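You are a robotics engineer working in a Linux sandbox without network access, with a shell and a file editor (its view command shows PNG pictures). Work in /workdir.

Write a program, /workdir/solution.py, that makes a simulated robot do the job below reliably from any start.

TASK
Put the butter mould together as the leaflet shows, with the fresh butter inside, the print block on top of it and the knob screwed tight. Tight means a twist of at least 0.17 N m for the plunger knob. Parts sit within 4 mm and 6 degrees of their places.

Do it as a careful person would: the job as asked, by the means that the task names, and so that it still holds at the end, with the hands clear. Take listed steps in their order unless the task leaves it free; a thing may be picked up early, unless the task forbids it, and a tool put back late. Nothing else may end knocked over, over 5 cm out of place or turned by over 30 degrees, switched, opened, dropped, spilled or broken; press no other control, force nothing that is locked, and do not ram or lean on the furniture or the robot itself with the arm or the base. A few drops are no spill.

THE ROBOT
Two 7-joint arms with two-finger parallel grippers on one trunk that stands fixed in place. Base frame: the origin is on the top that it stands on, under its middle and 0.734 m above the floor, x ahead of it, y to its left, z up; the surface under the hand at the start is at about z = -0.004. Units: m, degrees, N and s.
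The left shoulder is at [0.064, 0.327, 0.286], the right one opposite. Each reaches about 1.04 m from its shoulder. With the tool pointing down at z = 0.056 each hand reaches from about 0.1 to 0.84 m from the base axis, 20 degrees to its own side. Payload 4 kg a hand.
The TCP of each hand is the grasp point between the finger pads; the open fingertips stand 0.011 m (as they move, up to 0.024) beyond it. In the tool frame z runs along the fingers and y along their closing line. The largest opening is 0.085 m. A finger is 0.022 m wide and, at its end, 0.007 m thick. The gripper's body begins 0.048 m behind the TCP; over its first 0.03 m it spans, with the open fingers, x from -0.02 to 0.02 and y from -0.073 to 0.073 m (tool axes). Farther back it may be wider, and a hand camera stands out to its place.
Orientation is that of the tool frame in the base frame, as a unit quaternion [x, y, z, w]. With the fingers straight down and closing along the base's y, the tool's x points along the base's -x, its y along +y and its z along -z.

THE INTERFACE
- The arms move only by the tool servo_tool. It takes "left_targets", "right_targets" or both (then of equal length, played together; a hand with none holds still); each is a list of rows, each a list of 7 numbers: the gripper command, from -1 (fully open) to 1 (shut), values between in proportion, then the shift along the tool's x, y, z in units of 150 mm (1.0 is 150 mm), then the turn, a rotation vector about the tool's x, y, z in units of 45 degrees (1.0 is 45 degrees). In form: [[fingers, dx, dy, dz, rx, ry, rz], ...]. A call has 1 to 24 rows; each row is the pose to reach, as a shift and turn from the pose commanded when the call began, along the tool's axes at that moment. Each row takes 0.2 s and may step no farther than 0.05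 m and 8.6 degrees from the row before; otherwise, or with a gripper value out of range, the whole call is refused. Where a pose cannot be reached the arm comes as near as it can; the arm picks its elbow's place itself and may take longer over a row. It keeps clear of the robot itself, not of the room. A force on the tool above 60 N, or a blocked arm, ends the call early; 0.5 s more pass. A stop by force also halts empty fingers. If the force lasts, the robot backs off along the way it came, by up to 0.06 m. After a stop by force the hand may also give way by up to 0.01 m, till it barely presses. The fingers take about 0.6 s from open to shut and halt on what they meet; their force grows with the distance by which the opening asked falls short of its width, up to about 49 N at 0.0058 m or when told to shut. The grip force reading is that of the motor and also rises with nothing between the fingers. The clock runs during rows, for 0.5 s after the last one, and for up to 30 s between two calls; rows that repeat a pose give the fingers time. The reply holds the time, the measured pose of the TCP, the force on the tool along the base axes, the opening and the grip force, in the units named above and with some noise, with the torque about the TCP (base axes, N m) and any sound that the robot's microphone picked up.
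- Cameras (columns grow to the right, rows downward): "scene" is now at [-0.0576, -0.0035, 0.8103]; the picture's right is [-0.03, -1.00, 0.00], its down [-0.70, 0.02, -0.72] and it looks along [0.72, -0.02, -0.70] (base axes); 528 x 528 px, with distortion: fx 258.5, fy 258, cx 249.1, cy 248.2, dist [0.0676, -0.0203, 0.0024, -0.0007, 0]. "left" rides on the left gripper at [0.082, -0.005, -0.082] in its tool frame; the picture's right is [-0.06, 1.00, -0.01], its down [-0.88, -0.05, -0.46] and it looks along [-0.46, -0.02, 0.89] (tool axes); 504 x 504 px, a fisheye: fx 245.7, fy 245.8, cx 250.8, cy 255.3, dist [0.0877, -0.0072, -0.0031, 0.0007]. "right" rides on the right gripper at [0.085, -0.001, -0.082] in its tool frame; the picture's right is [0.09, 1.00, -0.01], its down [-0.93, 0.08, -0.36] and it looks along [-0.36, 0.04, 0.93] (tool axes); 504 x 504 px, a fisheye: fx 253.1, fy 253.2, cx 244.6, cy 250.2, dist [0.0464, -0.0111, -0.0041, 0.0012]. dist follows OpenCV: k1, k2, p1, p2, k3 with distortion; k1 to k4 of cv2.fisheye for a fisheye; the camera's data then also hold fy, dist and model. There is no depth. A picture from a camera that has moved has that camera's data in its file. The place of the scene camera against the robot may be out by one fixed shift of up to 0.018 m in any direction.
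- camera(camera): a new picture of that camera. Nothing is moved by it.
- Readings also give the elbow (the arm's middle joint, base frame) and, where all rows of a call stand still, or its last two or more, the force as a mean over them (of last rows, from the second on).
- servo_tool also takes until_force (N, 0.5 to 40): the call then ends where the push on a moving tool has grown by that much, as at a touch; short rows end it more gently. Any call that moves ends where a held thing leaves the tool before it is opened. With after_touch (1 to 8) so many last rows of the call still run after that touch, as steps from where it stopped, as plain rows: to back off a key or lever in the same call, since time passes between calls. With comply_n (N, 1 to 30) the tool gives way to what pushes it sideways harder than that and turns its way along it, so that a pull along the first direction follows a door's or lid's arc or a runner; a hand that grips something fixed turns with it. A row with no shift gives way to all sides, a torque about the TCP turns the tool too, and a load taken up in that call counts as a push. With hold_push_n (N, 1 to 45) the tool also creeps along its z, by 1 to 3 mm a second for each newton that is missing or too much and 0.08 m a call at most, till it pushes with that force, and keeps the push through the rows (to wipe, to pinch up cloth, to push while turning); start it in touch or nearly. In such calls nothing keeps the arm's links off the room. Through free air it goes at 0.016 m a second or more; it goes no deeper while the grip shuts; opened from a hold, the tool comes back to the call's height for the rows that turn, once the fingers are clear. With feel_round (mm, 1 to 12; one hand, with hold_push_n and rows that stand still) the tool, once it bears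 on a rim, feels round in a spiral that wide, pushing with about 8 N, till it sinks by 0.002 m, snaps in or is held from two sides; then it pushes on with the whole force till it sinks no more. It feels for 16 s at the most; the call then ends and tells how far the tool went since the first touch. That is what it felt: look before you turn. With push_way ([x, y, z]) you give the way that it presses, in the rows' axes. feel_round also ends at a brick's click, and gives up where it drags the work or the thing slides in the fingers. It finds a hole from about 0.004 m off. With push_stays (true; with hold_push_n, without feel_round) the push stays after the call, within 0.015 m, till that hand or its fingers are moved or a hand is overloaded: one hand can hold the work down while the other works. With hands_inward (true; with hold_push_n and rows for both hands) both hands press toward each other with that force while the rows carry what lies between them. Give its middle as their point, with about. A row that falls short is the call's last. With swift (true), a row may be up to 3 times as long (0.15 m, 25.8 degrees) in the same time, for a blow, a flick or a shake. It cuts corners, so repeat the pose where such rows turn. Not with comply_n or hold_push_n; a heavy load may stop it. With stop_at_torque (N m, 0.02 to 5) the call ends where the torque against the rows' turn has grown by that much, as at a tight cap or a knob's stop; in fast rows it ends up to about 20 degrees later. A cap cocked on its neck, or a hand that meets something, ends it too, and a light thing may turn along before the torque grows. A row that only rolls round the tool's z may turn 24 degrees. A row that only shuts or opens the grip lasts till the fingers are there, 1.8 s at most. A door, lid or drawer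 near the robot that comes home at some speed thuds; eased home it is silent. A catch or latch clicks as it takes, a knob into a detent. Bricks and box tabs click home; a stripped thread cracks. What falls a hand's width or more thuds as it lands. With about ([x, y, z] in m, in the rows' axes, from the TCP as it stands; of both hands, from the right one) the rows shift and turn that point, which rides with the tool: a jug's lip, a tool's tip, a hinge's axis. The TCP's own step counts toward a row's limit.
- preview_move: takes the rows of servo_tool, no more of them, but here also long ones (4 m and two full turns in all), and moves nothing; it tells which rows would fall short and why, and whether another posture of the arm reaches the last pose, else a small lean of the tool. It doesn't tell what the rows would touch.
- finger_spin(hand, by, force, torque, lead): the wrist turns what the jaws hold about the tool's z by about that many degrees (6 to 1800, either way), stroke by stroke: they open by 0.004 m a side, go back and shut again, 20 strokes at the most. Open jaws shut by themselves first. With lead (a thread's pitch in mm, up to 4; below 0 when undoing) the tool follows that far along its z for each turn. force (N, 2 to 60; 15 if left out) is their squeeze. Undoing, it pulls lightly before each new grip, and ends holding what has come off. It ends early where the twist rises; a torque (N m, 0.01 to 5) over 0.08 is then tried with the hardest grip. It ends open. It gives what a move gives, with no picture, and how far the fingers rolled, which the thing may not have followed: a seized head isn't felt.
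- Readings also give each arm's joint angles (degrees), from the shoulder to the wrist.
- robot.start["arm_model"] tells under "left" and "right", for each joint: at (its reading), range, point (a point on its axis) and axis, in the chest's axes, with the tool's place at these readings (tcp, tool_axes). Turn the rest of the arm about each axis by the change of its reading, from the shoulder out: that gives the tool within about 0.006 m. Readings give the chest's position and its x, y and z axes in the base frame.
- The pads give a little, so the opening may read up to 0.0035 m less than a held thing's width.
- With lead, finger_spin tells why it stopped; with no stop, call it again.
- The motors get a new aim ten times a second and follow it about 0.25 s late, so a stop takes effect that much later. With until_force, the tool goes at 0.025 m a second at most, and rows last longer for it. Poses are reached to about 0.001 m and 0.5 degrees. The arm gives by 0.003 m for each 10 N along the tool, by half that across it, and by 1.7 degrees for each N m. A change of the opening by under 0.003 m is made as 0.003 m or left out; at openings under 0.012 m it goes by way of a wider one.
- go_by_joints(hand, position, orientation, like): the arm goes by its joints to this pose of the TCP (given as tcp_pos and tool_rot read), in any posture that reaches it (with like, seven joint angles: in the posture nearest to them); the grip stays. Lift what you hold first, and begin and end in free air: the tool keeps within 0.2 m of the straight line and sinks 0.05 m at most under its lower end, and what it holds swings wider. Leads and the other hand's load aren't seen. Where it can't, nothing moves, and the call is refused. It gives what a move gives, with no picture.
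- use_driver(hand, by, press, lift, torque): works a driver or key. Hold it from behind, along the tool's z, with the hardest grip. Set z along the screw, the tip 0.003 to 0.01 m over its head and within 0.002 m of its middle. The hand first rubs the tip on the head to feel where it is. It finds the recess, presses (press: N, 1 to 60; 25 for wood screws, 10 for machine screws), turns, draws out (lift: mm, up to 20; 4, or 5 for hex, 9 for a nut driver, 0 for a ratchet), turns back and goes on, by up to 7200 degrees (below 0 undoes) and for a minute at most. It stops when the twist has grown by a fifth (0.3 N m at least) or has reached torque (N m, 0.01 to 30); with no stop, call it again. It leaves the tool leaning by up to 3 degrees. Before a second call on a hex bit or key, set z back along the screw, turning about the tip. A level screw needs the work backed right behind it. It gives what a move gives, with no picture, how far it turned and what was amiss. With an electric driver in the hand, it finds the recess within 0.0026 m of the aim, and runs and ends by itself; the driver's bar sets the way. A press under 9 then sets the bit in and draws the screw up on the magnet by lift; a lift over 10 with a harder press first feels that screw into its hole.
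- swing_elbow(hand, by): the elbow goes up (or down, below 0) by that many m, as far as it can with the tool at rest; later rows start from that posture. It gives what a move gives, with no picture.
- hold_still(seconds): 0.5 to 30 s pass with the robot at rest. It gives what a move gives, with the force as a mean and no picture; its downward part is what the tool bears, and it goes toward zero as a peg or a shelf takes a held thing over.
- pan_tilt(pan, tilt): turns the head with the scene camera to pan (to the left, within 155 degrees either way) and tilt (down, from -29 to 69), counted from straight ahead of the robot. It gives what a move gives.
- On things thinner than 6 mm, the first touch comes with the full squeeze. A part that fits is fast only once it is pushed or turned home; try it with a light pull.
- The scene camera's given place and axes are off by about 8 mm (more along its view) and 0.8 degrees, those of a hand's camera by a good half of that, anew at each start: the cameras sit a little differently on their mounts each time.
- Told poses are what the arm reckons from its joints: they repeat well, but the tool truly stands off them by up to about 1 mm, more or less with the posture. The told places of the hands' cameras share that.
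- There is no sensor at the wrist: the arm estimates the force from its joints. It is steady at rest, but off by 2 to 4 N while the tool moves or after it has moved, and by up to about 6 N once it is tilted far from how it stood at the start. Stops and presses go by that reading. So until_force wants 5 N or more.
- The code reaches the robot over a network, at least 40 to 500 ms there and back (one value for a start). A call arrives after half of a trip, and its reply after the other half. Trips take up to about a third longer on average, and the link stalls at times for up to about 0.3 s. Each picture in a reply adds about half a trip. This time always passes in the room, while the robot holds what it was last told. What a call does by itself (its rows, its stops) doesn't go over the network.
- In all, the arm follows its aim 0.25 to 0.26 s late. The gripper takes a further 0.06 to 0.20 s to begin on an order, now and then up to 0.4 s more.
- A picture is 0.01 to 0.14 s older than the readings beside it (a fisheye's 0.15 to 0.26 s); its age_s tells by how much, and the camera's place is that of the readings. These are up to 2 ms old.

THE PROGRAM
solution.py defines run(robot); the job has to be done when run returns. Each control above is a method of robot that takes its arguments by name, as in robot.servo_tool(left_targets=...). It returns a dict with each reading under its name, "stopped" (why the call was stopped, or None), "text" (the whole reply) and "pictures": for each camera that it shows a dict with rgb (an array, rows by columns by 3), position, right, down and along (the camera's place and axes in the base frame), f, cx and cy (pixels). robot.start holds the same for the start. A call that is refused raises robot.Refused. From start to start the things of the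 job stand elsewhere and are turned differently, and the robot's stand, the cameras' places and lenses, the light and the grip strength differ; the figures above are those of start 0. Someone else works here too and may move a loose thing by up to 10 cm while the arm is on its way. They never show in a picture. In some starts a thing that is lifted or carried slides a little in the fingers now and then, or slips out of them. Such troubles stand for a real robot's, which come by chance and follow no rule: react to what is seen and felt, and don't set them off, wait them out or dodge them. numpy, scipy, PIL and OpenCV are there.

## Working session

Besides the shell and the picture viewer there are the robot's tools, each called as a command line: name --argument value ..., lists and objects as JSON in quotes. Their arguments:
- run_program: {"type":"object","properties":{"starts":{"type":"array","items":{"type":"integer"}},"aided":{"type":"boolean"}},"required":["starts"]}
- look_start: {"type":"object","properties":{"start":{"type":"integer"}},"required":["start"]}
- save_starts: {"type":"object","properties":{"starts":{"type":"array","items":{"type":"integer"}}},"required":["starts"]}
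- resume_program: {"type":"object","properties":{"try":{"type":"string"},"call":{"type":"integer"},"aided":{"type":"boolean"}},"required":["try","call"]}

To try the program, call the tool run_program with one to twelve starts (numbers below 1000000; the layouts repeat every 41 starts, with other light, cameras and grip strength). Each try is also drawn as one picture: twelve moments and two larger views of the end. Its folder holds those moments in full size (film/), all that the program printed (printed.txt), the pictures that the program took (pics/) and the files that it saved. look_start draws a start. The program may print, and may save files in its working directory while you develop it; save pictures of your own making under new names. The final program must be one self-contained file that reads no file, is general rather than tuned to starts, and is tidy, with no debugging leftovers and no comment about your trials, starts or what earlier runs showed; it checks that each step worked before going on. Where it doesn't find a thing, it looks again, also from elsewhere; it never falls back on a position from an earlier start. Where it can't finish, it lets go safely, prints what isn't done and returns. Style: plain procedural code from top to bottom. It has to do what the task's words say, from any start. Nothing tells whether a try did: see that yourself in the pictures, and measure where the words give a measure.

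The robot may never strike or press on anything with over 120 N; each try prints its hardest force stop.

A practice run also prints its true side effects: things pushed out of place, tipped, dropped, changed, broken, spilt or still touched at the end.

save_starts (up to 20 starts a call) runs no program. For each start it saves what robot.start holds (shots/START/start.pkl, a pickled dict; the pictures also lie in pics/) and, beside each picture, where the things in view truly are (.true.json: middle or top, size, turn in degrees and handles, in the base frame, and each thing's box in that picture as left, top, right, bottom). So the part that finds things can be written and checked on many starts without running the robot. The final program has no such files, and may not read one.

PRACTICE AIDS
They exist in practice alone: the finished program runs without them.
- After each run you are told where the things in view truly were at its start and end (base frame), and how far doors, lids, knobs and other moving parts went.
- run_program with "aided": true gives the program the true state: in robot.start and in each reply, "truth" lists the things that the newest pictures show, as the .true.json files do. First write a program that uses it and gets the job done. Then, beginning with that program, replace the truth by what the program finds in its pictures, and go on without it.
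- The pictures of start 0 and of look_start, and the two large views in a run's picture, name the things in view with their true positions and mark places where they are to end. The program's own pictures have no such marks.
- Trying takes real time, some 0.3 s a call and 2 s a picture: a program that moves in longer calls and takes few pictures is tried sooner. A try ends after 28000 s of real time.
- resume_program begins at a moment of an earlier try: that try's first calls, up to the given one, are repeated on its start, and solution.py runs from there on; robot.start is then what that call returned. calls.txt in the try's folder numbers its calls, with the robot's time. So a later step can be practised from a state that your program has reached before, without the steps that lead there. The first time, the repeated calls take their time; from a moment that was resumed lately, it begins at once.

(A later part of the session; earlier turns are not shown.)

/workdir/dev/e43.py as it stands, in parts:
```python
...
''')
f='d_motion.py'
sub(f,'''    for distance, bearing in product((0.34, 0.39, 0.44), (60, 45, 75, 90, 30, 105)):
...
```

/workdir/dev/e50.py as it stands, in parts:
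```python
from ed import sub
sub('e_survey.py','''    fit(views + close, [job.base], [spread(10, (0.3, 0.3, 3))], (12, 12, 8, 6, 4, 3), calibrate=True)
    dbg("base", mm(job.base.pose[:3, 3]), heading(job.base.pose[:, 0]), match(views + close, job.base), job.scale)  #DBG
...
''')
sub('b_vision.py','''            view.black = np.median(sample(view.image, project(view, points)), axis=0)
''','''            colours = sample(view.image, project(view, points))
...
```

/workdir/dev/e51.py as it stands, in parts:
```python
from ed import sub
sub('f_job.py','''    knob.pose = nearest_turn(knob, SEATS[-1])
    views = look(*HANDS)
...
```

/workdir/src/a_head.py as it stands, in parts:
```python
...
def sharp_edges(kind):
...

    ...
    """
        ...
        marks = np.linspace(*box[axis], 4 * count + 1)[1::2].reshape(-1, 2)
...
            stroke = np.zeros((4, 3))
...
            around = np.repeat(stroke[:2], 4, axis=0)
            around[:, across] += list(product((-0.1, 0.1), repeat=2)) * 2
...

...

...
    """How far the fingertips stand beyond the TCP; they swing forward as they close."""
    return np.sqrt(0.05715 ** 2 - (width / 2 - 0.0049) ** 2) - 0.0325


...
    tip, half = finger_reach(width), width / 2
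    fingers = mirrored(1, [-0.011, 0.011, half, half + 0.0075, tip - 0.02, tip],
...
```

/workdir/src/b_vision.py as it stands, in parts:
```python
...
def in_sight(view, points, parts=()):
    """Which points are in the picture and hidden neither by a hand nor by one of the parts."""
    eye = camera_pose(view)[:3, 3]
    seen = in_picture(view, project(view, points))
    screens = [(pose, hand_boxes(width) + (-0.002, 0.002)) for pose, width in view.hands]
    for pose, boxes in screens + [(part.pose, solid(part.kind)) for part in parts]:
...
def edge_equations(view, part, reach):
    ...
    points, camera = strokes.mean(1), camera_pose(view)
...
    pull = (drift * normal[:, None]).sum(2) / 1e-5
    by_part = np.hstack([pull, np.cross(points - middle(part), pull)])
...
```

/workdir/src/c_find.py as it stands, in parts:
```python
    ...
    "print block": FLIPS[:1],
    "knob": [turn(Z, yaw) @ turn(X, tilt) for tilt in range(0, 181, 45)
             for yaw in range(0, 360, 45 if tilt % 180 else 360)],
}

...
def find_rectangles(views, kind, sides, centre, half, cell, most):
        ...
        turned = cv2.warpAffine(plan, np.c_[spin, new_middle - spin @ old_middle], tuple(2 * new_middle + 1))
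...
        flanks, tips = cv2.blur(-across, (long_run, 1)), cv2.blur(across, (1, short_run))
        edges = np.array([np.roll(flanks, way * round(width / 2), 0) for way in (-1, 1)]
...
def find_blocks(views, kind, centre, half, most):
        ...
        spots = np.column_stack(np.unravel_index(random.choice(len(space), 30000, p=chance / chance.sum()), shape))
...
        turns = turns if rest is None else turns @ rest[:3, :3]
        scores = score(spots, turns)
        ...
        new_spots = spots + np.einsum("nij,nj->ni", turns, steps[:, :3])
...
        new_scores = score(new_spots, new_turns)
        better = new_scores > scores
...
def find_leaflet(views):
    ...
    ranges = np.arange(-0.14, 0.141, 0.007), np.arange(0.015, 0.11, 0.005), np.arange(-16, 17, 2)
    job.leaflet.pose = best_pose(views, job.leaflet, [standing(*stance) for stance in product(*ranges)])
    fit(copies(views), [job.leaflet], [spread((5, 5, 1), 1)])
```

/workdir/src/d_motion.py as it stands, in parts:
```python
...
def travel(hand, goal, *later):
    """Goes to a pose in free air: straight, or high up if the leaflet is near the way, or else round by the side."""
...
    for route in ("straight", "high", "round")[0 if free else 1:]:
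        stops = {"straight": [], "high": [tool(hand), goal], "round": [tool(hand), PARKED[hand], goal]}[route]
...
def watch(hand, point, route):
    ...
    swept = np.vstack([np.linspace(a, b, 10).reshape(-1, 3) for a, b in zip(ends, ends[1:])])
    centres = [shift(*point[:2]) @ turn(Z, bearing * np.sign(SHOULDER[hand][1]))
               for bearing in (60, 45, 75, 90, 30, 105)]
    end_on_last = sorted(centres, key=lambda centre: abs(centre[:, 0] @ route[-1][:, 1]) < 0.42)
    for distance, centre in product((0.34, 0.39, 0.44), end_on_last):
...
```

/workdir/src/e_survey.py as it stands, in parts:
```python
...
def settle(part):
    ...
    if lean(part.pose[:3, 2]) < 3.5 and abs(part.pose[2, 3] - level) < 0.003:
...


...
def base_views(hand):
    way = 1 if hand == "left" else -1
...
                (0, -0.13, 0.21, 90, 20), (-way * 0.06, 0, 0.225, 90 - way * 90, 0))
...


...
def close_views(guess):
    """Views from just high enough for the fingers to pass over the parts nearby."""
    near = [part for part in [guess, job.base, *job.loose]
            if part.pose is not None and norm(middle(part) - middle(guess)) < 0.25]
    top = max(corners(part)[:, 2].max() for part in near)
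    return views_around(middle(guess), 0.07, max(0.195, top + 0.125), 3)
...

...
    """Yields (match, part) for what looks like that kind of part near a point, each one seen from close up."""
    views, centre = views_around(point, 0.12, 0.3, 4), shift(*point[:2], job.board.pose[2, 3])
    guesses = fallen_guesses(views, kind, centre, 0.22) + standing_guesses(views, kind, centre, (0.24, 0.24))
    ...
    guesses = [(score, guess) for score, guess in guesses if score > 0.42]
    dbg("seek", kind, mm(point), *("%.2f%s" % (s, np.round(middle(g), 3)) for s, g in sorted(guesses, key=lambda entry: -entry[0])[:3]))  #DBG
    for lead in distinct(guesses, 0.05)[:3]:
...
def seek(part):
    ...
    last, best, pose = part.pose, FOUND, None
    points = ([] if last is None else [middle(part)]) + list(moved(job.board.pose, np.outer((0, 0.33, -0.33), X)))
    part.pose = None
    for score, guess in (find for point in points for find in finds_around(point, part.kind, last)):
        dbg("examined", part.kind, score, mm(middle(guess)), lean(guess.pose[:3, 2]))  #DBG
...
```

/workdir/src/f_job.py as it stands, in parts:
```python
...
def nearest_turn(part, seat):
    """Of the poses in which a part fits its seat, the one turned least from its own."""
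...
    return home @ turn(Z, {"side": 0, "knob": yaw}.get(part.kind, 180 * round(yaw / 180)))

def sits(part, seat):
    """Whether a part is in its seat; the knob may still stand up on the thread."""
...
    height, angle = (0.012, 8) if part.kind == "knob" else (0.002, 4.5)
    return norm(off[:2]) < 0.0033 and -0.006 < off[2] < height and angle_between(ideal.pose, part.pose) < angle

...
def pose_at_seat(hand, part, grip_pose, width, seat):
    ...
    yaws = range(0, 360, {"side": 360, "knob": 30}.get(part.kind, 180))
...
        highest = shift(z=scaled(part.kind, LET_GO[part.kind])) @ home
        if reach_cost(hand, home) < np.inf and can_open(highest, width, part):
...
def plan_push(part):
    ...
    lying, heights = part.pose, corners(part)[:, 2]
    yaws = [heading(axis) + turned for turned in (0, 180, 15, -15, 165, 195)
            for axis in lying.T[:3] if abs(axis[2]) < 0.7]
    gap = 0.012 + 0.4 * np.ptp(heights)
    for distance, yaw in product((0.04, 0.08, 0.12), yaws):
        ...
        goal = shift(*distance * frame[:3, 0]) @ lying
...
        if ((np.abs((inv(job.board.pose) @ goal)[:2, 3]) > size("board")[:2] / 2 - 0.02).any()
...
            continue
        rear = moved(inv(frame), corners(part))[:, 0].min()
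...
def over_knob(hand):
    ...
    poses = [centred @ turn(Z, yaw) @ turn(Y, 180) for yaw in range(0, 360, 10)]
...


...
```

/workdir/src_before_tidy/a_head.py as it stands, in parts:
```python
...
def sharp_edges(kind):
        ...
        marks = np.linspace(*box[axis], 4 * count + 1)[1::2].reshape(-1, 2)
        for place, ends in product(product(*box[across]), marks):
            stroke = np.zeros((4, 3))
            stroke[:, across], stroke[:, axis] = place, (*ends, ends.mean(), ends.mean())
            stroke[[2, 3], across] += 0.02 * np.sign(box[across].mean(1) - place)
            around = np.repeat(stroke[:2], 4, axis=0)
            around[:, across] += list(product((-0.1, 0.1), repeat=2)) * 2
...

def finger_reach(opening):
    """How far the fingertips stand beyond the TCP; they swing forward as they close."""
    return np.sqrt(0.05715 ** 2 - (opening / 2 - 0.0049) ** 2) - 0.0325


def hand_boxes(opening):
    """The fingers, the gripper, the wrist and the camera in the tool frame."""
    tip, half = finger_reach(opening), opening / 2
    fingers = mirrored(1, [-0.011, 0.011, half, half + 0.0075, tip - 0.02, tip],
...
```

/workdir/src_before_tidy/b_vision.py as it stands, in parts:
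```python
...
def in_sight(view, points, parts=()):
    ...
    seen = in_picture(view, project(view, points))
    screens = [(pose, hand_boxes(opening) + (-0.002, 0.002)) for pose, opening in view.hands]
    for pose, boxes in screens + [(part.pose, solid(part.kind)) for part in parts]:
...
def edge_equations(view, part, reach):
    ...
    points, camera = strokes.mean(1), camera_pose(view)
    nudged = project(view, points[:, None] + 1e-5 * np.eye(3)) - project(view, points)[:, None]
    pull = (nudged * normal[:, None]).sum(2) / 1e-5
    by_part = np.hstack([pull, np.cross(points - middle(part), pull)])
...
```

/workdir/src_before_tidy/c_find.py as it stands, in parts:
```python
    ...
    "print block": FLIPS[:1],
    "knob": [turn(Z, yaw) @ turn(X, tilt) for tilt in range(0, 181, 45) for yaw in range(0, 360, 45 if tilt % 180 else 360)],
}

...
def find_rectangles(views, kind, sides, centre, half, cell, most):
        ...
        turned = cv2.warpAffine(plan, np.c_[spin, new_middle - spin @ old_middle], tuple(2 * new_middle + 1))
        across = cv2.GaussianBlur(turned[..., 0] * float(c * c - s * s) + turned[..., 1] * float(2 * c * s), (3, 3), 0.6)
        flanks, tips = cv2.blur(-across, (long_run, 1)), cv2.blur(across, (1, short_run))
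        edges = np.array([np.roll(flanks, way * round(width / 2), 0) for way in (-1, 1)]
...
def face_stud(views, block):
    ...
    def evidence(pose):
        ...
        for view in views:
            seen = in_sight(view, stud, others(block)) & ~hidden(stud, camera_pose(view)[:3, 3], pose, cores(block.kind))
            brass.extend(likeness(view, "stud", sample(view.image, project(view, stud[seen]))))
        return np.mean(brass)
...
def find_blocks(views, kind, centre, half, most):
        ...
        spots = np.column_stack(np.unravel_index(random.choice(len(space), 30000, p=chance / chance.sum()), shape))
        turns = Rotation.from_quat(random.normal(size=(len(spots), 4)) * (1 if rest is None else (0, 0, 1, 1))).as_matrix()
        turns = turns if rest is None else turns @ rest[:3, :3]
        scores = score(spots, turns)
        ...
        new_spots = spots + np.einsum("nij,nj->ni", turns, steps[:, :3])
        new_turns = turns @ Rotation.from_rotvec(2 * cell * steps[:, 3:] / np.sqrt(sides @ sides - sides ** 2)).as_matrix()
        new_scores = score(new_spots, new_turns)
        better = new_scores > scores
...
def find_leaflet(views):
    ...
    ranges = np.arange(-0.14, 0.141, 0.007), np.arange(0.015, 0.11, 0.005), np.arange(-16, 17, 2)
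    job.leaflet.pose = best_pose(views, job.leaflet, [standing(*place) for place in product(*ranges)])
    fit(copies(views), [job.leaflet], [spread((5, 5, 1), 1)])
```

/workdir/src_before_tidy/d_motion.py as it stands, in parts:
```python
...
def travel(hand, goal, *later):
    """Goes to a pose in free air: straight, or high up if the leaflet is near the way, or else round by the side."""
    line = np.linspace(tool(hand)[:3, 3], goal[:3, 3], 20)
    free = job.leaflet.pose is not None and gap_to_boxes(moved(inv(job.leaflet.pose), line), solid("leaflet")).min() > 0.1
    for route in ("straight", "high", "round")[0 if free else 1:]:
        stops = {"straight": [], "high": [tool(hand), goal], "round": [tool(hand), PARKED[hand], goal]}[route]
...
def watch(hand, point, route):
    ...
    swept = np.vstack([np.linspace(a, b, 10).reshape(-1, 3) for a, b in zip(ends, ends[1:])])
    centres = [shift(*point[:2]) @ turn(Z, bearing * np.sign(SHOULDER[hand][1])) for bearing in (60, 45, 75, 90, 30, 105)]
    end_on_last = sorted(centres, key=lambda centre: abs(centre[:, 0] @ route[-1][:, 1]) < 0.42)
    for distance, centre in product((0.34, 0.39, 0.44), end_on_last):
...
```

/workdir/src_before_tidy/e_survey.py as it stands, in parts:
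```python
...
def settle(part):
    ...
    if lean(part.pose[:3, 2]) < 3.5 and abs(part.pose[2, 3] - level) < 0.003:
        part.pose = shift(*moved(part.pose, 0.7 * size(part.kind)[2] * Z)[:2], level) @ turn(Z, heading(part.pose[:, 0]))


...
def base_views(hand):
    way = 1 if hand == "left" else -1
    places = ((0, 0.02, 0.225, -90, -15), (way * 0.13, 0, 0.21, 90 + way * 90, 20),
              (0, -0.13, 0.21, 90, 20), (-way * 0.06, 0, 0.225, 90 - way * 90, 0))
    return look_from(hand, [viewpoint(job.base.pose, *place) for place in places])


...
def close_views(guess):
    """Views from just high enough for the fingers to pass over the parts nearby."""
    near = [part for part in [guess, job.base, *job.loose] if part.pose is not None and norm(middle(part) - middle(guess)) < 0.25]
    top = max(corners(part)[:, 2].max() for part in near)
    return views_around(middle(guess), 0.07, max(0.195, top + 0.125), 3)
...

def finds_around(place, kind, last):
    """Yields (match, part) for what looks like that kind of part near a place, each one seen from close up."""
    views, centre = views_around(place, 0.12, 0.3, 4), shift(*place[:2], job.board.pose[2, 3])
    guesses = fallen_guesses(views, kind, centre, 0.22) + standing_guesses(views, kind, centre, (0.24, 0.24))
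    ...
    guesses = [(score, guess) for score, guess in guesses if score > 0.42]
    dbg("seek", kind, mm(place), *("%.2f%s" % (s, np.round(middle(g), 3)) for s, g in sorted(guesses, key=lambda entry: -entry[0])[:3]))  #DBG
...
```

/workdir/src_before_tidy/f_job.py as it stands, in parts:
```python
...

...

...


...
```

```bash
cd /workdir && cp -r src src_before_tidy && cd dev && cat > e52.py <<'EOF'
from ed import sub
# long lines
sub('c_find.py','''    "knob": [turn(Z, yaw) @ turn(X, tilt) for tilt in range(0, 181, 45) for yaw in range(0, 360, 45 if tilt % 180 else 360)],
''','''    "knob": [turn(Z, yaw) @ turn(X, tilt) for tilt in range(0, 181, 45)
             for yaw in range(0, 360, 45 if tilt % 180 else 360)],
''')
sub('c_find.py','''        across = cv2.GaussianBlur(turned[..., 0] * float(c * c - s * s) + turned[..., 1] * float(2 * c * s), (3, 3), 0.6)
''','''        across = turned[..., 0] * float(c * c - s * s) + turned[..., 1] * float(2 * c * s)
        across = cv2.GaussianBlur(across, (3, 3), 0.6)
''')
sub('c_find.py','''            seen = in_sight(view, stud, others(block)) & ~hidden(stud, camera_pose(view)[:3, 3], pose, cores(block.kind))
''','''            eye = camera_pose(view)[:3, 3]
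            seen = in_sight(view, stud, others(block)) & ~hidden(stud, eye, pose, cores(block.kind))
''')
sub('c_find.py','''        turns = Rotation.from_quat(random.normal(size=(len(spots), 4)) * (1 if rest is None else (0, 0, 1, 1))).as_matrix()
''','''        quaternions = random.normal(size=(len(spots), 4)) * (1 if rest is None else (0, 0, 1, 1))
        turns = Rotation.from_quat(quaternions).as_matrix()
''')
sub('c_find.py','''        new_turns = turns @ Rotation.from_rotvec(2 * cell * steps[:, 3:] / np.sqrt(sides @ sides - sides ** 2)).as_matrix()
''','''        angles = 2 * cell * steps[:, 3:] / np.sqrt(sides @ sides - sides ** 2)
        new_turns = turns @ Rotation.from_rotvec(angles).as_matrix()
''')
sub('d_motion.py','''    line = np.linspace(tool(hand)[:3, 3], goal[:3, 3], 20)
    free = job.leaflet.pose is not None and gap_to_boxes(moved(inv(job.leaflet.pose), line), solid("leaflet")).min() > 0.1
''','''    line, leaflet = np.linspace(tool(hand)[:3, 3], goal[:3, 3], 20), job.leaflet.pose
    free = leaflet is not None and gap_to_boxes(moved(inv(leaflet), line), solid("leaflet")).min() > 0.1
''')
sub('d_motion.py','''    centres = [shift(*point[:2]) @ turn(Z, bearing * np.sign(SHOULDER[hand][1])) for bearing in (60, 45, 75, 90, 30, 105)]
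''','''    centres = [shift(*point[:2]) @ turn(Z, bearing * np.sign(SHOULDER[hand][1]))
               for bearing in (60, 45, 75, 90, 30, 105)]
''')
sub('e_survey.py','''        part.pose = shift(*moved(part.pose, 0.7 * size(part.kind)[2] * Z)[:2], level) @ turn(Z, heading(part.pose[:, 0]))
''','''        x, y, _ = moved(part.pose, 0.7 * size(part.kind)[2] * Z)
        part.pose = shift(x, y, level) @ turn(Z, heading(part.pose[:, 0]))
''')
sub('e_survey.py','''    near = [part for part in [guess, job.base, *job.loose] if part.pose is not None and norm(middle(part) - middle(guess)) < 0.25]
''','''    near = [part for part in [guess, job.base, *job.loose]
            if part.pose is not None and norm(middle(part) - middle(guess)) < 0.25]
''')
sub('f_job.py','''    homes = sorted((seat_pose(seat) @ turn(Z, yaw) @ grip_pose for yaw in yaws), key=lambda home: reach_cost(hand, home))
    for home in homes:
''','''    homes = [seat_pose(seat) @ turn(Z, yaw) @ grip_pose for yaw in yaws]
    for home in sorted(homes, key=lambda home: reach_cost(hand, home)):
''')
sub('f_job.py','''    yaws = [heading(axis) + turned for turned in (0, 180, 15, -15, 165, 195) for axis in lying.T[:3] if abs(axis[2]) < 0.7]
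''','''    yaws = [heading(axis) + turned for turned in (0, 180, 15, -15, 165, 195)
            for axis in lying.T[:3] if abs(axis[2]) < 0.7]
''')
sub('f_job.py','''        if ((np.abs((inv(job.board.pose) @ goal)[:2, 3]) > size("board")[:2] / 2 - 0.02).any()
                or not all(is_clear(shift(z=0.003) @ step @ lying, solid(part.kind), others(part), -0.002) for step in steps)):
''','''        path = [shift(z=0.003) @ step @ lying for step in steps]
        if ((np.abs((inv(job.board.pose) @ goal)[:2, 3]) > size("board")[:2] / 2 - 0.02).any()
                or not all(is_clear(pose, solid(part.kind), others(part), -0.002) for pose in path)):
''')
# shadowed names
sub('a_head.py','''        for place, ends in product(product(*box[across]), marks):
            stroke = np.zeros((4, 3))
            stroke[:, across], stroke[:, axis] = place, (*ends, ends.mean(), ends.mean())
            stroke[[2, 3], across] += 0.02 * np.sign(box[across].mean(1) - place)
''','''        for corner, ends in product(product(*box[across]), marks):
            stroke = np.zeros((4, 3))
            stroke[:, across], stroke[:, axis] = corner, (*ends, ends.mean(), ends.mean())
            stroke[[2, 3], across] += 0.02 * np.sign(box[across].mean(1) - corner)
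''')
sub('a_head.py','def finger_reach(opening):','def finger_reach(width):')
sub('a_head.py','(opening / 2 - 0.0049)','(width / 2 - 0.0049)')
sub('a_head.py','def hand_boxes(opening):','def hand_boxes(width):')
sub('a_head.py','finger_reach(opening), opening / 2','finger_reach(width), width / 2')
sub('a_head.py','"""The fingers, the gripper, the wrist and the camera in the tool frame."""','"""The fingers, opened to that width, the gripper, the wrist and the camera in the tool frame."""')
sub('b_vision.py','hand_boxes(opening) + (-0.002, 0.002)) for pose, opening in view.hands]','hand_boxes(width) + (-0.002, 0.002)) for pose, width in view.hands]')
sub('b_vision.py','''    nudged = project(view, points[:, None] + 1e-5 * np.eye(3)) - project(view, points)[:, None]
    pull = (nudged * normal''','''    drift = project(view, points[:, None] + 1e-5 * np.eye(3)) - project(view, points)[:, None]
    pull = (drift * normal''')
sub('c_find.py','[standing(*place) for place in product(*ranges)]','[standing(*stance) for stance in product(*ranges)]')
sub('e_survey.py','''    places = ((0, 0.02, 0.225, -90, -15), (way * 0.13, 0, 0.21, 90 + way * 90, 20),
              (0, -0.13, 0.21, 90, 20), (-way * 0.06, 0, 0.225, 90 - way * 90, 0))
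    return look_from(hand, [viewpoint(job.base.pose, *place) for place in places])
''','''    stations = ((0, 0.02, 0.225, -90, -15), (way * 0.13, 0, 0.21, 90 + way * 90, 20),
                (0, -0.13, 0.21, 90, 20), (-way * 0.06, 0, 0.225, 90 - way * 90, 0))
    return look_from(hand, [viewpoint(job.base.pose, *station) for station in stations])
''')
sub('e_survey.py','def finds_around(place, kind, last):','def finds_around(point, kind, last):')
sub('e_survey.py','part near a place, each','part near a point, each')
sub('e_survey.py','views_around(place, 0.12, 0.3, 4), shift(*place[:2],','views_around(point, 0.12, 0.3, 4), shift(*point[:2],')
sub('e_survey.py','dbg("seek", kind, mm(place),','dbg("seek", kind, mm(point),')
sub('e_survey.py','''    places = ([] if last is None''','''    points = ([] if last is None''')
sub('e_survey.py','(find for place in places for find in finds_around(place, part.kind, last))','(find for point in points for find in finds_around(point, part.kind, last))')
sub('f_job.py','''    place = seat_pose(seat)
    yaw = heading((inv(place) @ part.pose)[:, 0])
    return place @ turn(''','''    home = seat_pose(seat)
    yaw = heading((inv(home) @ part.pose)[:, 0])
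    return home @ turn(''')
sub('f_job.py','''    place = new_part(part.kind, nearest_turn(part, seat))
    off = middle(part) - middle(place)
    dbg("sits", seat, mm(off), delta(place.pose, part.pose))  #DBG
''','''    ideal = new_part(part.kind, nearest_turn(part, seat))
    off = middle(part) - middle(ideal)
    dbg("sits", seat, mm(off), delta(ideal.pose, part.pose))  #DBG
''')
sub('f_job.py','angle_between(place.pose, part.pose)','angle_between(ideal.pose, part.pose)')
# an unreachable knob is a setback like any other
sub('f_job.py','''    return min((pose for pose in poses if reach_cost(hand, pose) < np.inf),
               key=lambda pose: abs(posture(hand, pose)[6] * JOINT_SIGNS[hand][6] + 85))
''','''    poses = [pose for pose in poses if reach_cost(hand, pose) < np.inf]
    if not poses:
        raise RuntimeError(f"the {hand} hand can't reach the knob")
    return min(poses, key=lambda pose: abs(posture(hand, pose)[6] * JOINT_SIGNS[hand][6] + 85))
''')
EOF
python3 e52.py && cd .. && python3 dev/build.py final && awk 'length>120{print FNR": "$0}' solution.py; grep -n "#" solution.py | cut -c1-150; python3 - <<'EOF'
import ast,builtins,symtable
t=open('/workdir/solution.py').read();top=symtable.symtable(t,'s','exec')
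G={s.get_name() for s in top.get_symbols() if s.is_assigned() or s.is_imported() or s.is_namespace()}
def walk(tb):
    for s in tb.get_symbols():
        if s.is_global() and s.is_referenced() and s.get_name() not in G and not hasattr(builtins,s.get_name()): print('undefined',tb.get_name(),s.get_name())
    for c in tb.get_children(): walk(c)
walk(top)
m=ast.parse(t)
for n in ast.walk(m):
    for c in ast.iter_child_nodes(n):
        if isinstance(c,ast.Name) and c.id in('place','opening','nudged') and not(isinstance(n,ast.Call) and n.func is c): print('stale',c.id,c.lineno)
exec(t,{});print('imports ok')
EOF
```

```text
1797 lines
24:# ---------------------------------------------------------------- poses
69:# ---------------------------------------------------------------- shapes
70:# A part's origin is under its middle as it stands; x is its length and y its thickness.
115:# The blocks of a part that the jaws may take.
236:# ---------------------------------------------------------------- pictures
238:# Ranges of brightness, redness and yellowness against the black board, as logarithms.
391:    if lean(ray / norm(ray)) > 45:  # seen from low down, a top may glare as white as paper
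402:# ---------------------------------------------------------------- fitting shapes to pictures
512:# ---------------------------------------------------------------- finding things
515:# The turns about its core under which a part looks much the same.
745:# ---------------------------------------------------------------- the arms
985:# ---------------------------------------------------------------- learning where everything is
1194:# ---------------------------------------------------------------- the mould
1196:# The leaflet's steps: the kind of part, and its x, y, z (mm) and yaw on the base.
1200:# In mm: how far above its seat a part begins to go in, and how far above it the fingers may let go.
1203:# From attempt to attempt: a part's shift on the base in mm, or the knob's tip in degrees.
1265:# ---------------------------------------------------------------- choosing a grip
1267:# In mm: how far the fingertips go over a part.
1342:# ---------------------------------------------------------------- taking and placing
1527:# ---------------------------------------------------------------- turning a fallen part over
1583:# ---------------------------------------------------------------- the leaflet's steps
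1735:# ---------------------------------------------------------------- the job
imports ok
```

```bash
cd /workdir/dev && cat > t43.py <<'EOF'
from off import *
ims=[]
for d in sorted(glob.glob('/workdir/runs/038_*')):
    R=runlog(d.split('/')[-1]);C=cams(R)
    V=[view_at(R,n) for n in C[:60]]
    set_state(R['end']);L=job.leaflet.pose
    G=level_grid(L@turn(X,90)@shift(y=0.1485),(0.21,0.1485),0.001)
    def q(v):
        P=G[::20,::20].reshape(-1,3);eye=camera_pose(v)[:3,3];ray=eye-P.mean(0)
        return in_sight(v,P).mean()**6*max(0,-ray@L[:3,1])/norm(ray)**3
    v=max(V,key=q);im=sample(v.image,project(v,G),cv2.INTER_CUBIC)[::-1,::-1,::-1]
    im=np.ascontiguousarray(np.clip(im,0,255).astype(np.uint8));cv2.putText(im,d[-2:],(380,20),0,.7,(0,0,255),2);ims.append(im)
sheet(ims,3)
EOF
python3 t43.py
```

```text
(no output)
```

View /workdir/view/m.png

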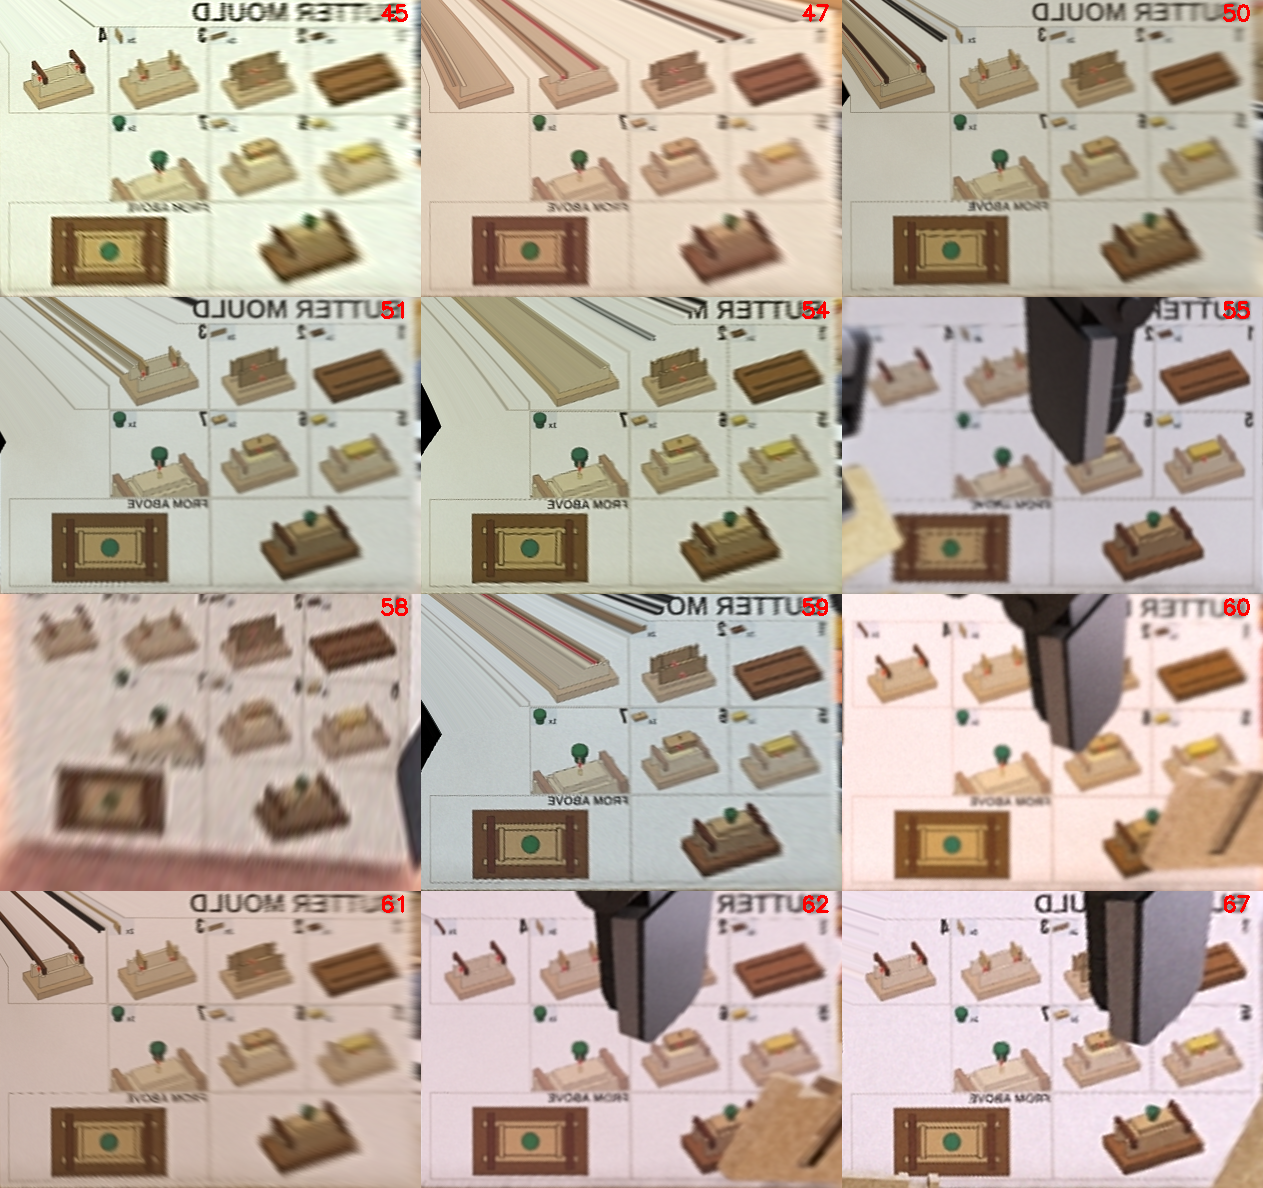

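run_program --starts '[40,68,69,75,79,80,1207,5311,20486,77123,314159,808017]' --aided false

```text
start 40: the program ran to its end; ended at 1007 s after 457 calls; force stops 0; side effects: none; picture: runs/045_start40/film.png
truly, at the start (base frame, m): mould base middle [0.437, 0.089, 0.023], turned 49.0 degrees; long mould side middle [0.243, -0.077, 0.04], turned 49.0 degrees; short mould end middle [0.36, -0.092, 0.034], turned 49.0 degrees; yoke middle [0.332, -0.207, 0.023], turned -121.0 degrees; long mould side middle [0.574, 0.304, 0.04], turned 49.0 degrees; short mould end middle [0.606, 0.19, 0.034], turned -131.0 degrees; yoke middle [0.788, 0.254, 0.023], turned -113.0 degrees; block of fresh butter middle [0.494, -0.093, 0.028], turned 36.0 degrees; print block middle [0.602, -0.011, 0.028], turned -178.0 degrees; plunger knob middle [0.705, 0.147, 0.026], turned -46.0 degrees; butter mould leaflet middle [0.237, 0.219, 0.13], turned 48.0 degrees; black work board middle [0.479, 0.052, 0.009], turned 49.0 degrees
truly, at the end (base frame, m): mould base middle [0.439, 0.088, 0.023], turned 49.0 degrees; long mould side middle [0.462, 0.068, 0.057], turned 49.0 degrees; short mould end middle [0.405, 0.049, 0.062], turned 48.0 degrees; yoke middle [0.393, 0.036, 0.081], turned -131.0 degrees; long mould side middle [0.416, 0.109, 0.057], turned -131.0 degrees; short mould end middle [0.473, 0.127, 0.062], turned -132.0 degrees; yoke middle [0.485, 0.141, 0.081], turned -131.0 degrees; print block middle [0.439, 0.088, 0.093], turned -133.0 degrees; plunger knob middle [0.439, 0.088, 0.118], turned -156.0 degrees; butter mould leaflet middle [0.237, 0.219, 0.13], turned 48.0 degrees
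Setback: the side slipped out of the fingers.
The mould is together and the knob is tight.

start 68: the program ran to its end; ended at 731 s after 313 calls; force stops 0; side effects: none; picture: runs/045_start68/film.png
truly, at the start (base frame, m): mould base middle [0.436, 0.047, 0.021], turned 50.0 degrees; long mould side middle [0.236, -0.133, 0.039], turned 50.0 degrees; short mould end middle [0.36, -0.145, 0.033], turned 50.0 degrees; yoke middle [0.38, -0.193, 0.021], turned -124.0 degrees; long mould side middle [0.594, 0.266, 0.039], turned 53.0 degrees; short mould end middle [0.61, 0.132, 0.033], turned -133.0 degrees; yoke middle [0.627, 0.24, 0.021], turned 124.0 degrees; block of fresh butter middle [0.522, -0.092, 0.026], turned -44.0 degrees; print block middle [0.576, -0.015, 0.026], turned 77.0 degrees; plunger knob middle [0.666, 0.11, 0.025], turned -124.0 degrees; butter mould leaflet middle [0.225, 0.197, 0.127], turned 54.0 degrees; black work board middle [0.481, 0.009, 0.006], turned 50.0 degrees
truly, at the end (base frame, m): mould base middle [0.436, 0.047, 0.021], turned 50.0 degrees; long mould side middle [0.461, 0.026, 0.056], turned 51.0 degrees; short mould end middle [0.401, 0.005, 0.062], turned 50.0 degrees; yoke middle [0.38, -0.193, 0.021], turned -124.0 degrees; long mould side middle [0.411, 0.068, 0.056], turned -130.0 degrees; short mould end middle [0.61, 0.132, 0.033], turned -133.0 degrees; yoke middle [0.627, 0.24, 0.021], turned 124.0 degrees; block of fresh butter middle [0.522, -0.092, 0.026], turned -44.0 degrees; print block middle [0.576, -0.015, 0.026], turned 77.0 degrees; plunger knob middle [0.666, 0.11, 0.025], turned -124.0 degrees
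Setback: the end slipped out of the fingers.
Setback: the end is not to be found.
Setback: the end is not to be found.
Setback: the end is not to be found.
Not done: end not in its place, end not in its place, yoke not in its place, yoke not in its place, butter not in its place, print block not in its place, knob not in its place, knob not tight.

start 69: the program ran to its end; ended at 1187 s after 504 calls; force stops 0; side effects: none; picture: runs/045_start69/film.png
truly, at the start (base frame, m): mould base middle [0.479, 0.041, 0.017], turned 38.0 degrees; long mould side middle [0.259, -0.086, 0.033], turned 38.0 degrees; short mould end middle [0.371, -0.122, 0.028], turned 38.0 degrees; yoke middle [0.286, -0.169, 0.017], turned -169.0 degrees; long mould side middle [0.653, 0.227, 0.033], turned 38.0 degrees; short mould end middle [0.663, 0.11, 0.028], turned -142.0 degrees; yoke middle [0.745, 0.212, 0.017], turned 111.0 degrees; block of fresh butter middle [0.481, -0.203, 0.021], turned 60.0 degrees; print block middle [0.587, -0.074, 0.021], turned -149.0 degrees; plunger knob middle [0.806, 0.076, 0.02], turned 134.0 degrees; butter mould leaflet middle [0.325, 0.241, 0.124], turned 42.0 degrees; black work board middle [0.514, -0.002, 0.003], turned 38.0 degrees
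truly, at the end (base frame, m): mould base middle [0.481, 0.041, 0.017], turned 38.0 degrees; long mould side middle [0.499, 0.017, 0.05], turned 38.0 degrees; short mould end middle [0.44, 0.009, 0.056], turned -142.0 degrees; yoke middle [0.426, -0.002, 0.074], turned -142.0 degrees; long mould side middle [0.462, 0.065, 0.05], turned -142.0 degrees; short mould end middle [0.521, 0.073, 0.056], turned -142.0 degrees; yoke middle [0.535, 0.084, 0.074], turned 38.0 degrees; print block middle [0.48, 0.041, 0.086], turned -141.0 degrees; plunger knob middle [0.48, 0.041, 0.111], turned -70.0 degrees; butter mould leaflet middle [0.325, 0.241, 0.124], turned 42.0 degrees
Setback: the knob is not where it was.
Setback: it found no way there; nothing moved.
The mould is together and the knob is tight.

start 75: the program ran to its end; ended at 1331 s after 648 calls; force stops 0; side effects: none; picture: runs/045_start75/film.png
truly, at the start (base frame, m): mould base middle [0.423, -0.007, 0.024], turned 43.0 degrees; long mould side middle [0.205, -0.16, 0.041], turned 43.0 degrees; short mould end middle [0.325, -0.187, 0.035], turned -137.0 degrees; yoke middle [0.199, -0.254, 0.024], turned 169.0 degrees; long mould side middle [0.587, 0.202, 0.041], turned 43.0 degrees; short mould end middle [0.608, 0.081, 0.035], turned -137.0 degrees; yoke middle [0.704, 0.2, 0.024], turned -134.0 degrees; block of fresh butter middle [0.456, -0.226, 0.028], turned -42.0 degrees; print block middle [0.389, -0.292, 0.028], turned -176.0 degrees; plunger knob middle [0.656, 0.079, 0.027], turned 144.0 degrees; butter mould leaflet middle [0.254, 0.159, 0.13], turned 44.0 degrees; black work board middle [0.463, -0.05, 0.009], turned 43.0 degrees
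truly, at the end (base frame, m): mould base middle [0.424, -0.008, 0.024], turned 43.0 degrees; long mould side middle [0.402, 0.016, 0.059], turned -137.0 degrees; short mould end middle [0.384, -0.045, 0.065], turned -138.0 degrees; yoke middle [0.477, 0.042, 0.084], turned -137.0 degrees; long mould side middle [0.446, -0.032, 0.059], turned 43.0 degrees; short mould end middle [0.464, 0.029, 0.065], turned -138.0 degrees; yoke middle [0.371, -0.058, 0.084], turned -137.0 degrees; print block middle [0.424, -0.007, 0.097], turned -136.0 degrees; plunger knob middle [0.424, -0.007, 0.123], turned 129.0 degrees
Setback: the butter slipped out of the fingers.
Setback: the butter is not in the fingers as it was.
Setback: the butter slipped out of the fingers.
Setback: the right hand can't reach [ 0.4  -0.03  0.25].
Setback: the butter slipped out of the fingers.
Setback: the butter slipped out of the fingers.
Setback: the knob is not where it was.
The mould is together and the knob is tight.

start 79: the program ran to its end; ended at 937 s after 462 calls; force stops 0; side effects: none; picture: runs/045_start79/film.png
truly, at the start (base frame, m): mould base middle [0.452, 0.061, 0.022], turned 47.0 degrees; long mould side middle [0.251, -0.098, 0.039], turned 47.0 degrees; short mould end middle [0.368, -0.118, 0.033], turned 47.0 degrees; yoke middle [0.431, -0.197, 0.022], turned -111.0 degrees; long mould side middle [0.597, 0.271, 0.039], turned 47.0 degrees; short mould end middle [0.624, 0.156, 0.033], turned -133.0 degrees; yoke middle [0.575, 0.293, 0.022], turned 138.0 degrees; block of fresh butter middle [0.588, 0.037, 0.027], turned 66.0 degrees; print block middle [0.53, -0.14, 0.027], turned -104.0 degrees; plunger knob middle [0.737,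 0.077, 0.025], turned -119.0 degrees; butter mould leaflet middle [0.266, 0.218, 0.129], turned 44.0 degrees; black work board middle [0.493, 0.022, 0.008], turned 47.0 degrees
truly, at the end (base frame, m): mould base middle [0.454, 0.06, 0.022], turned 47.0 degrees; long mould side middle [0.476, 0.038, 0.056], turned 47.0 degrees; short mould end middle [0.418, 0.022, 0.061], turned 46.0 degrees; yoke middle [0.406, 0.009, 0.08], turned -133.0 degrees; long mould side middle [0.432, 0.082, 0.056], turned -133.0 degrees; short mould end middle [0.489, 0.098, 0.061], turned -134.0 degrees; yoke middle [0.502, 0.111, 0.08], turned 47.0 degrees; block of fresh butter middle [0.454, 0.06, 0.055], turned -134.0 degrees; print block middle [0.453, 0.059, 0.092], turned -135.0 degrees; plunger knob middle [0.453, 0.059, 0.117], turned 172.0 degrees; butter mould leaflet middle [0.266, 0.218, 0.129], turned 44.0 degrees
Setback: the knob is not where it was.
The mould is together and the knob is tight.

start 80: the program ran to its end; ended at 983 s after 496 calls; force stops 0; side effects: none; picture: runs/045_start80/film.png
truly, at the start (base frame, m): mould base middle [0.419, 0.01, 0.023], turned 45.0 degrees; long mould side middle [0.207, -0.148, 0.04], turned 45.0 degrees; short mould end middle [0.326, -0.172, 0.034], turned 45.0 degrees; yoke middle [0.252, -0.253, 0.023], turned -66.0 degrees; long mould side middle [0.576, 0.222, 0.04], turned 45.0 degrees; short mould end middle [0.6, 0.102, 0.034], turned -135.0 degrees; yoke middle [0.747, 0.121, 0.023], turned 127.0 degrees; block of fresh butter middle [0.454, -0.172, 0.028], turned 79.0 degrees; print block middle [0.58, -0.093, 0.028], turned 37.0 degrees; plunger knob middle [0.622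, 0.125, 0.026], turned 136.0 degrees; black work board middle [0.46, -0.032, 0.008], turned 45.0 degrees; butter mould leaflet middle [0.264, 0.212, 0.129], turned 46.0 degrees
truly, at the end (base frame, m): mould base middle [0.42, 0.009, 0.023], turned 45.0 degrees; long mould side middle [0.398, 0.031, 0.058], turned -135.0 degrees; short mould end middle [0.382, -0.03, 0.063], turned 44.0 degrees; yoke middle [0.369, -0.043, 0.083], turned -135.0 degrees; long mould side middle [0.442, -0.014, 0.058], turned 45.0 degrees; short mould end middle [0.459, 0.046, 0.063], turned -136.0 degrees; yoke middle [0.472, 0.059, 0.083], turned 45.0 degrees; print block middle [0.42, 0.008, 0.095], turned 45.0 degrees; plunger knob middle [0.42, 0.008, 0.121], turned -103.0 degrees; butter mould leaflet middle [0.264, 0.212, 0.129], turned 46.0 degrees
Setback: the yoke slipped out of the fingers.
Setback: the butter slipped out of the fingers.
The mould is together and the knob is tight.

start 1207: the program ran to its end; ended at 900 s after 421 calls; force stops 0; side effects: none; picture: runs/045_start1207/film.png
truly, at the start (base frame, m): mould base middle [0.431, 0.042, 0.023], turned 50.0 degrees; long mould side middle [0.238, -0.131, 0.04], turned 50.0 degrees; short mould end middle [0.357, -0.143, 0.035], turned 50.0 degrees; yoke middle [0.253, -0.247, 0.023], turned -30.0 degrees; long mould side middle [0.574, 0.273, 0.04], turned 50.0 degrees; short mould end middle [0.599, 0.148, 0.035], turned -130.0 degrees; yoke middle [0.698, 0.241, 0.023], turned 70.0 degrees; block of fresh butter middle [0.526, -0.145, 0.028], turned -2.0 degrees; print block middle [0.617, -0.024, 0.028], turned 52.0 degrees; plunger knob middle [0.658, 0.122, 0.026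], turned 29.0 degrees; butter mould leaflet middle [0.267, 0.244, 0.13], turned 41.0 degrees; black work board middle [0.475, 0.006, 0.009], turned 50.0 degrees
truly, at the end (base frame, m): mould base middle [0.432, 0.041, 0.023], turned 50.0 degrees; long mould side middle [0.457, 0.02, 0.057], turned 50.0 degrees; short mould end middle [0.399, 0.0, 0.063], turned 50.0 degrees; yoke middle [0.478, 0.095, 0.082], turned 50.0 degrees; long mould side middle [0.409, 0.061, 0.057], turned -130.0 degrees; short mould end middle [0.466, 0.081, 0.063], turned -130.0 degrees; yoke middle [0.387, -0.014, 0.082], turned 50.0 degrees; print block middle [0.433, 0.041, 0.094], turned 52.0 degrees; plunger knob middle [0.433, 0.041, 0.12], turned 136.0 degrees; butter mould leaflet middle [0.267, 0.244, 0.13], turned 41.0 degrees
The mould is together and the knob is tight.

start 5311: the program ran to its end; ended at 1084 s after 464 calls; force stops 0; side effects: none; picture: runs/045_start5311/film.png
truly, at the start (base frame, m): mould base middle [0.422, 0.039, 0.021], turned 51.0 degrees; long mould side middle [0.231, -0.137, 0.038], turned 51.0 degrees; short mould end middle [0.35, -0.148, 0.033], turned 51.0 degrees; yoke middle [0.35, -0.252, 0.021], turned 110.0 degrees; long mould side middle [0.554, 0.262, 0.038], turned 51.0 degrees; short mould end middle [0.574, 0.137, 0.033], turned -134.0 degrees; yoke middle [0.752, 0.179, 0.021], turned -137.0 degrees; block of fresh butter middle [0.474, -0.149, 0.026], turned 75.0 degrees; print block middle [0.591, -0.075, 0.026], turned -13.0 degrees; plunger knob middle [0.653, 0.125, 0.025], turned -42.0 degrees; butter mould leaflet middle [0.24, 0.217, 0.128], turned 48.0 degrees; black work board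 middle [0.466, 0.003, 0.007], turned 51.0 degrees
truly, at the end (base frame, m): mould base middle [0.423, 0.038, 0.021], turned 51.0 degrees; long mould side middle [0.447, 0.018, 0.055], turned 51.0 degrees; short mould end middle [0.39, -0.003, 0.061], turned 50.0 degrees; yoke middle [0.378, -0.017, 0.08], turned 51.0 degrees; long mould side middle [0.399, 0.058, 0.055], turned -129.0 degrees; short mould end middle [0.456, 0.079, 0.061], turned -130.0 degrees; yoke middle [0.468, 0.093, 0.08], turned -129.0 degrees; print block middle [0.423, 0.038, 0.092], turned 50.0 degrees; plunger knob middle [0.423, 0.038, 0.118], turned -136.0 degrees; butter mould leaflet middle [0.24, 0.217, 0.128], turned 48.0 degrees
Setback: the butter is not where it was.
Not done: print block not in its place.

start 20486: the program ran to its end; ended at 1747 s after 683 calls; force stops 0; side effects: none; picture: runs/045_start20486/film.png
truly, at the start (base frame, m): mould base middle [0.436, 0.047, 0.021], turned 50.0 degrees; long mould side middle [0.236, -0.133, 0.039], turned 50.0 degrees; short mould end middle [0.36, -0.146, 0.033], turned 50.0 degrees; yoke middle [0.38, -0.193, 0.021], turned -124.0 degrees; long mould side middle [0.594, 0.266, 0.039], turned 53.0 degrees; short mould end middle [0.611, 0.132, 0.033], turned -134.0 degrees; yoke middle [0.627, 0.24, 0.021], turned 124.0 degrees; block of fresh butter middle [0.522, -0.092, 0.026], turned -44.0 degrees; print block middle [0.576, -0.015, 0.026], turned 77.0 degrees; plunger knob middle [0.666, 0.11, 0.025], turned -124.0 degrees; black work board middle [0.481, 0.009, 0.006], turned 50.0 degrees; butter mould leaflet middle [0.225, 0.197, 0.127], turned 54.0 degrees
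truly, at the end (base frame, m): mould base middle [0.436, 0.047, 0.021], turned 50.0 degrees; long mould side middle [0.438, 0.032, 0.041], turned 55.0 degrees; short mould end middle [0.36, -0.146, 0.033], turned 50.0 degrees; yoke middle [0.38, -0.193, 0.021], turned -124.0 degrees; long mould side middle [0.595, 0.268, 0.039], turned 53.0 degrees; short mould end middle [0.611, 0.132, 0.033], turned -134.0 degrees; yoke middle [0.627, 0.24, 0.021], turned 124.0 degrees; block of fresh butter middle [0.522, -0.092, 0.026], turned -44.0 degrees; print block middle [0.576, -0.015, 0.026], turned 77.0 degrees; plunger knob middle [0.666, 0.11, 0.025], turned -124.0 degrees
Setback: the side slipped out of the fingers.
Setback: the fingers missed the side.
Setback: the fingers missed the side.
Setback: the fingers missed the side.
Setback: the fingers missed the side.
Setback: the fingers missed the side.
Setback: the fingers missed the side.
Setback: the fingers missed the side.
Setback: the fingers missed the side.
Setback: the fingers missed the side.
Not done: side not in its place, side not in its place, end not in its place, end not in its place, yoke not in its place, yoke not in its place, butter not in its place, print block not in its place, knob not in its place, knob not tight.

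start 77123: the program ran to its end; ended at 894 s after 431 calls; force stops 0; side effects: none; picture: runs/045_start77123/film.png
truly, at the start (base frame, m): mould base middle [0.49, 0.007, 0.019], turned 83.0 degrees; long mould side middle [0.42, -0.25, 0.037], turned 83.0 degrees; short mould end middle [0.53, -0.194, 0.031], turned 83.0 degrees; yoke middle [0.489, -0.268, 0.019], turned -82.0 degrees; long mould side middle [0.483, 0.273, 0.037], turned 83.0 degrees; short mould end middle [0.576, 0.193, 0.031], turned -97.0 degrees; yoke middle [0.549, 0.344, 0.019], turned 4.0 degrees; block of fresh butter middle [0.635, -0.075, 0.024], turned -61.0 degrees; print block middle [0.676, 0.105, 0.024], turned 53.0 degrees; plunger knob middle [0.685, 0.198, 0.022], turned -90.0 degrees; butter mould leaflet middle [0.233, 0.005, 0.125], turned 86.0 degrees; black work board middle [0.548, 0.0, 0.004], turned 83.0 degrees
truly, at the end (base frame, m): mould base middle [0.491, 0.006, 0.019], turned 83.0 degrees; long mould side middle [0.524, 0.002, 0.054], turned 83.0 degrees; short mould end middle [0.485, -0.048, 0.06], turned 82.0 degrees; yoke middle [0.483, -0.066, 0.08], turned -97.0 degrees; long mould side middle [0.46, 0.011, 0.054], turned -97.0 degrees; short mould end middle [0.498, 0.06, 0.06], turned -98.0 degrees; yoke middle [0.501, 0.079, 0.08], turned 83.0 degrees; print block middle [0.492, 0.006, 0.092], turned -99.0 degrees; plunger knob middle [0.492, 0.006, 0.118], turned -45.0 degrees
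The mould is together and the knob is tight.

start 314159: the program ran to its end; ended at 1053 s after 492 calls; force stops 0; side effects: none; picture: runs/045_start314159/film.png
truly, at the start (base frame, m): mould base middle [0.379, 0.035, 0.018], turned 46.0 degrees; long mould side middle [0.18, -0.12, 0.035], turned 46.0 degrees; short mould end middle [0.295, -0.14, 0.029], turned 46.0 degrees; yoke middle [0.333, -0.248, 0.018], turned -94.0 degrees; long mould side middle [0.524, 0.241, 0.035], turned 46.0 degrees; short mould end middle [0.558, 0.145, 0.029], turned -126.0 degrees; yoke middle [0.621, 0.183, 0.018], turned 50.0 degrees; block of fresh butter middle [0.599, 0.042, 0.023], turned 32.0 degrees; print block middle [0.421, -0.171, 0.023], turned -126.0 degrees; plunger knob middle [0.489, 0.32, 0.01], turned -126.0 degrees; black work board middle [0.419, -0.003, 0.004], turned 46.0 degrees; butter mould leaflet middle [0.187, 0.198, 0.126], turned 44.0 degrees
truly, at the end (base frame, m): mould base middle [0.381, 0.034, 0.018], turned 46.0 degrees; long mould side middle [0.358, 0.055, 0.051], turned -134.0 degrees; short mould end middle [0.344, -0.003, 0.057], turned -134.0 degrees; yoke middle [0.332, -0.015, 0.075], turned 46.0 degrees; long mould side middle [0.402, 0.013, 0.051], turned 46.0 degrees; short mould end middle [0.416, 0.071, 0.057], turned -134.0 degrees; yoke middle [0.428, 0.084, 0.075], turned 46.0 degrees; print block middle [0.38, 0.033, 0.087], turned -134.0 degrees; plunger knob middle [0.38, 0.033, 0.112], turned -159.0 degrees
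Setback: the yoke is not where it was.
Setback: the yoke is not where it was.
The mould is together and the knob is tight.

start 808017: the program ran to its end; ended at 1014 s after 467 calls; force stops 0; side effects: none; picture: runs/045_start808017/film.png
truly, at the start (base frame, m): mould base middle [0.448, 0.033, 0.019], turned 43.0 degrees; long mould side middle [0.222, -0.12, 0.037], turned 43.0 degrees; short mould end middle [0.345, -0.15, 0.031], turned 43.0 degrees; yoke middle [0.329, -0.279, 0.019], turned -74.0 degrees; long mould side middle [0.619, 0.246, 0.037], turned 43.0 degrees; short mould end middle [0.623, 0.111, 0.031], turned -140.0 degrees; yoke middle [0.748, 0.099, 0.019], turned -16.0 degrees; block of fresh butter middle [0.455, -0.209, 0.024], turned 16.0 degrees; print block middle [0.613, -0.044, 0.024], turned 2.0 degrees; plunger knob middle [0.662, 0.143, 0.023], turned -18.0 degrees; butter mould leaflet middle [0.28, 0.235, 0.125], turned 48.0 degrees; black work board middle [0.488, -0.011, 0.004], turned 43.0 degrees
truly, at the end (base frame, m): mould base middle [0.45, 0.032, 0.019], turned 43.0 degrees; long mould side middle [0.472, 0.008, 0.055], turned 42.0 degrees; short mould end middle [0.409, -0.005, 0.061], turned -138.0 degrees; yoke middle [0.394, -0.018, 0.081], turned 42.0 degrees; long mould side middle [0.428, 0.057, 0.055], turned -138.0 degrees; short mould end middle [0.491, 0.07, 0.061], turned -138.0 degrees; yoke middle [0.505, 0.083, 0.081], turned 42.0 degrees; print block middle [0.449, 0.033, 0.094], turned 42.0 degrees; plunger knob middle [0.449, 0.033, 0.121], turned -158.0 degrees; butter mould leaflet middle [0.28, 0.235, 0.125], turned 48.0 degrees
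Setback: the end slipped out of the fingers.
The mould is together and the knob is tight.
```

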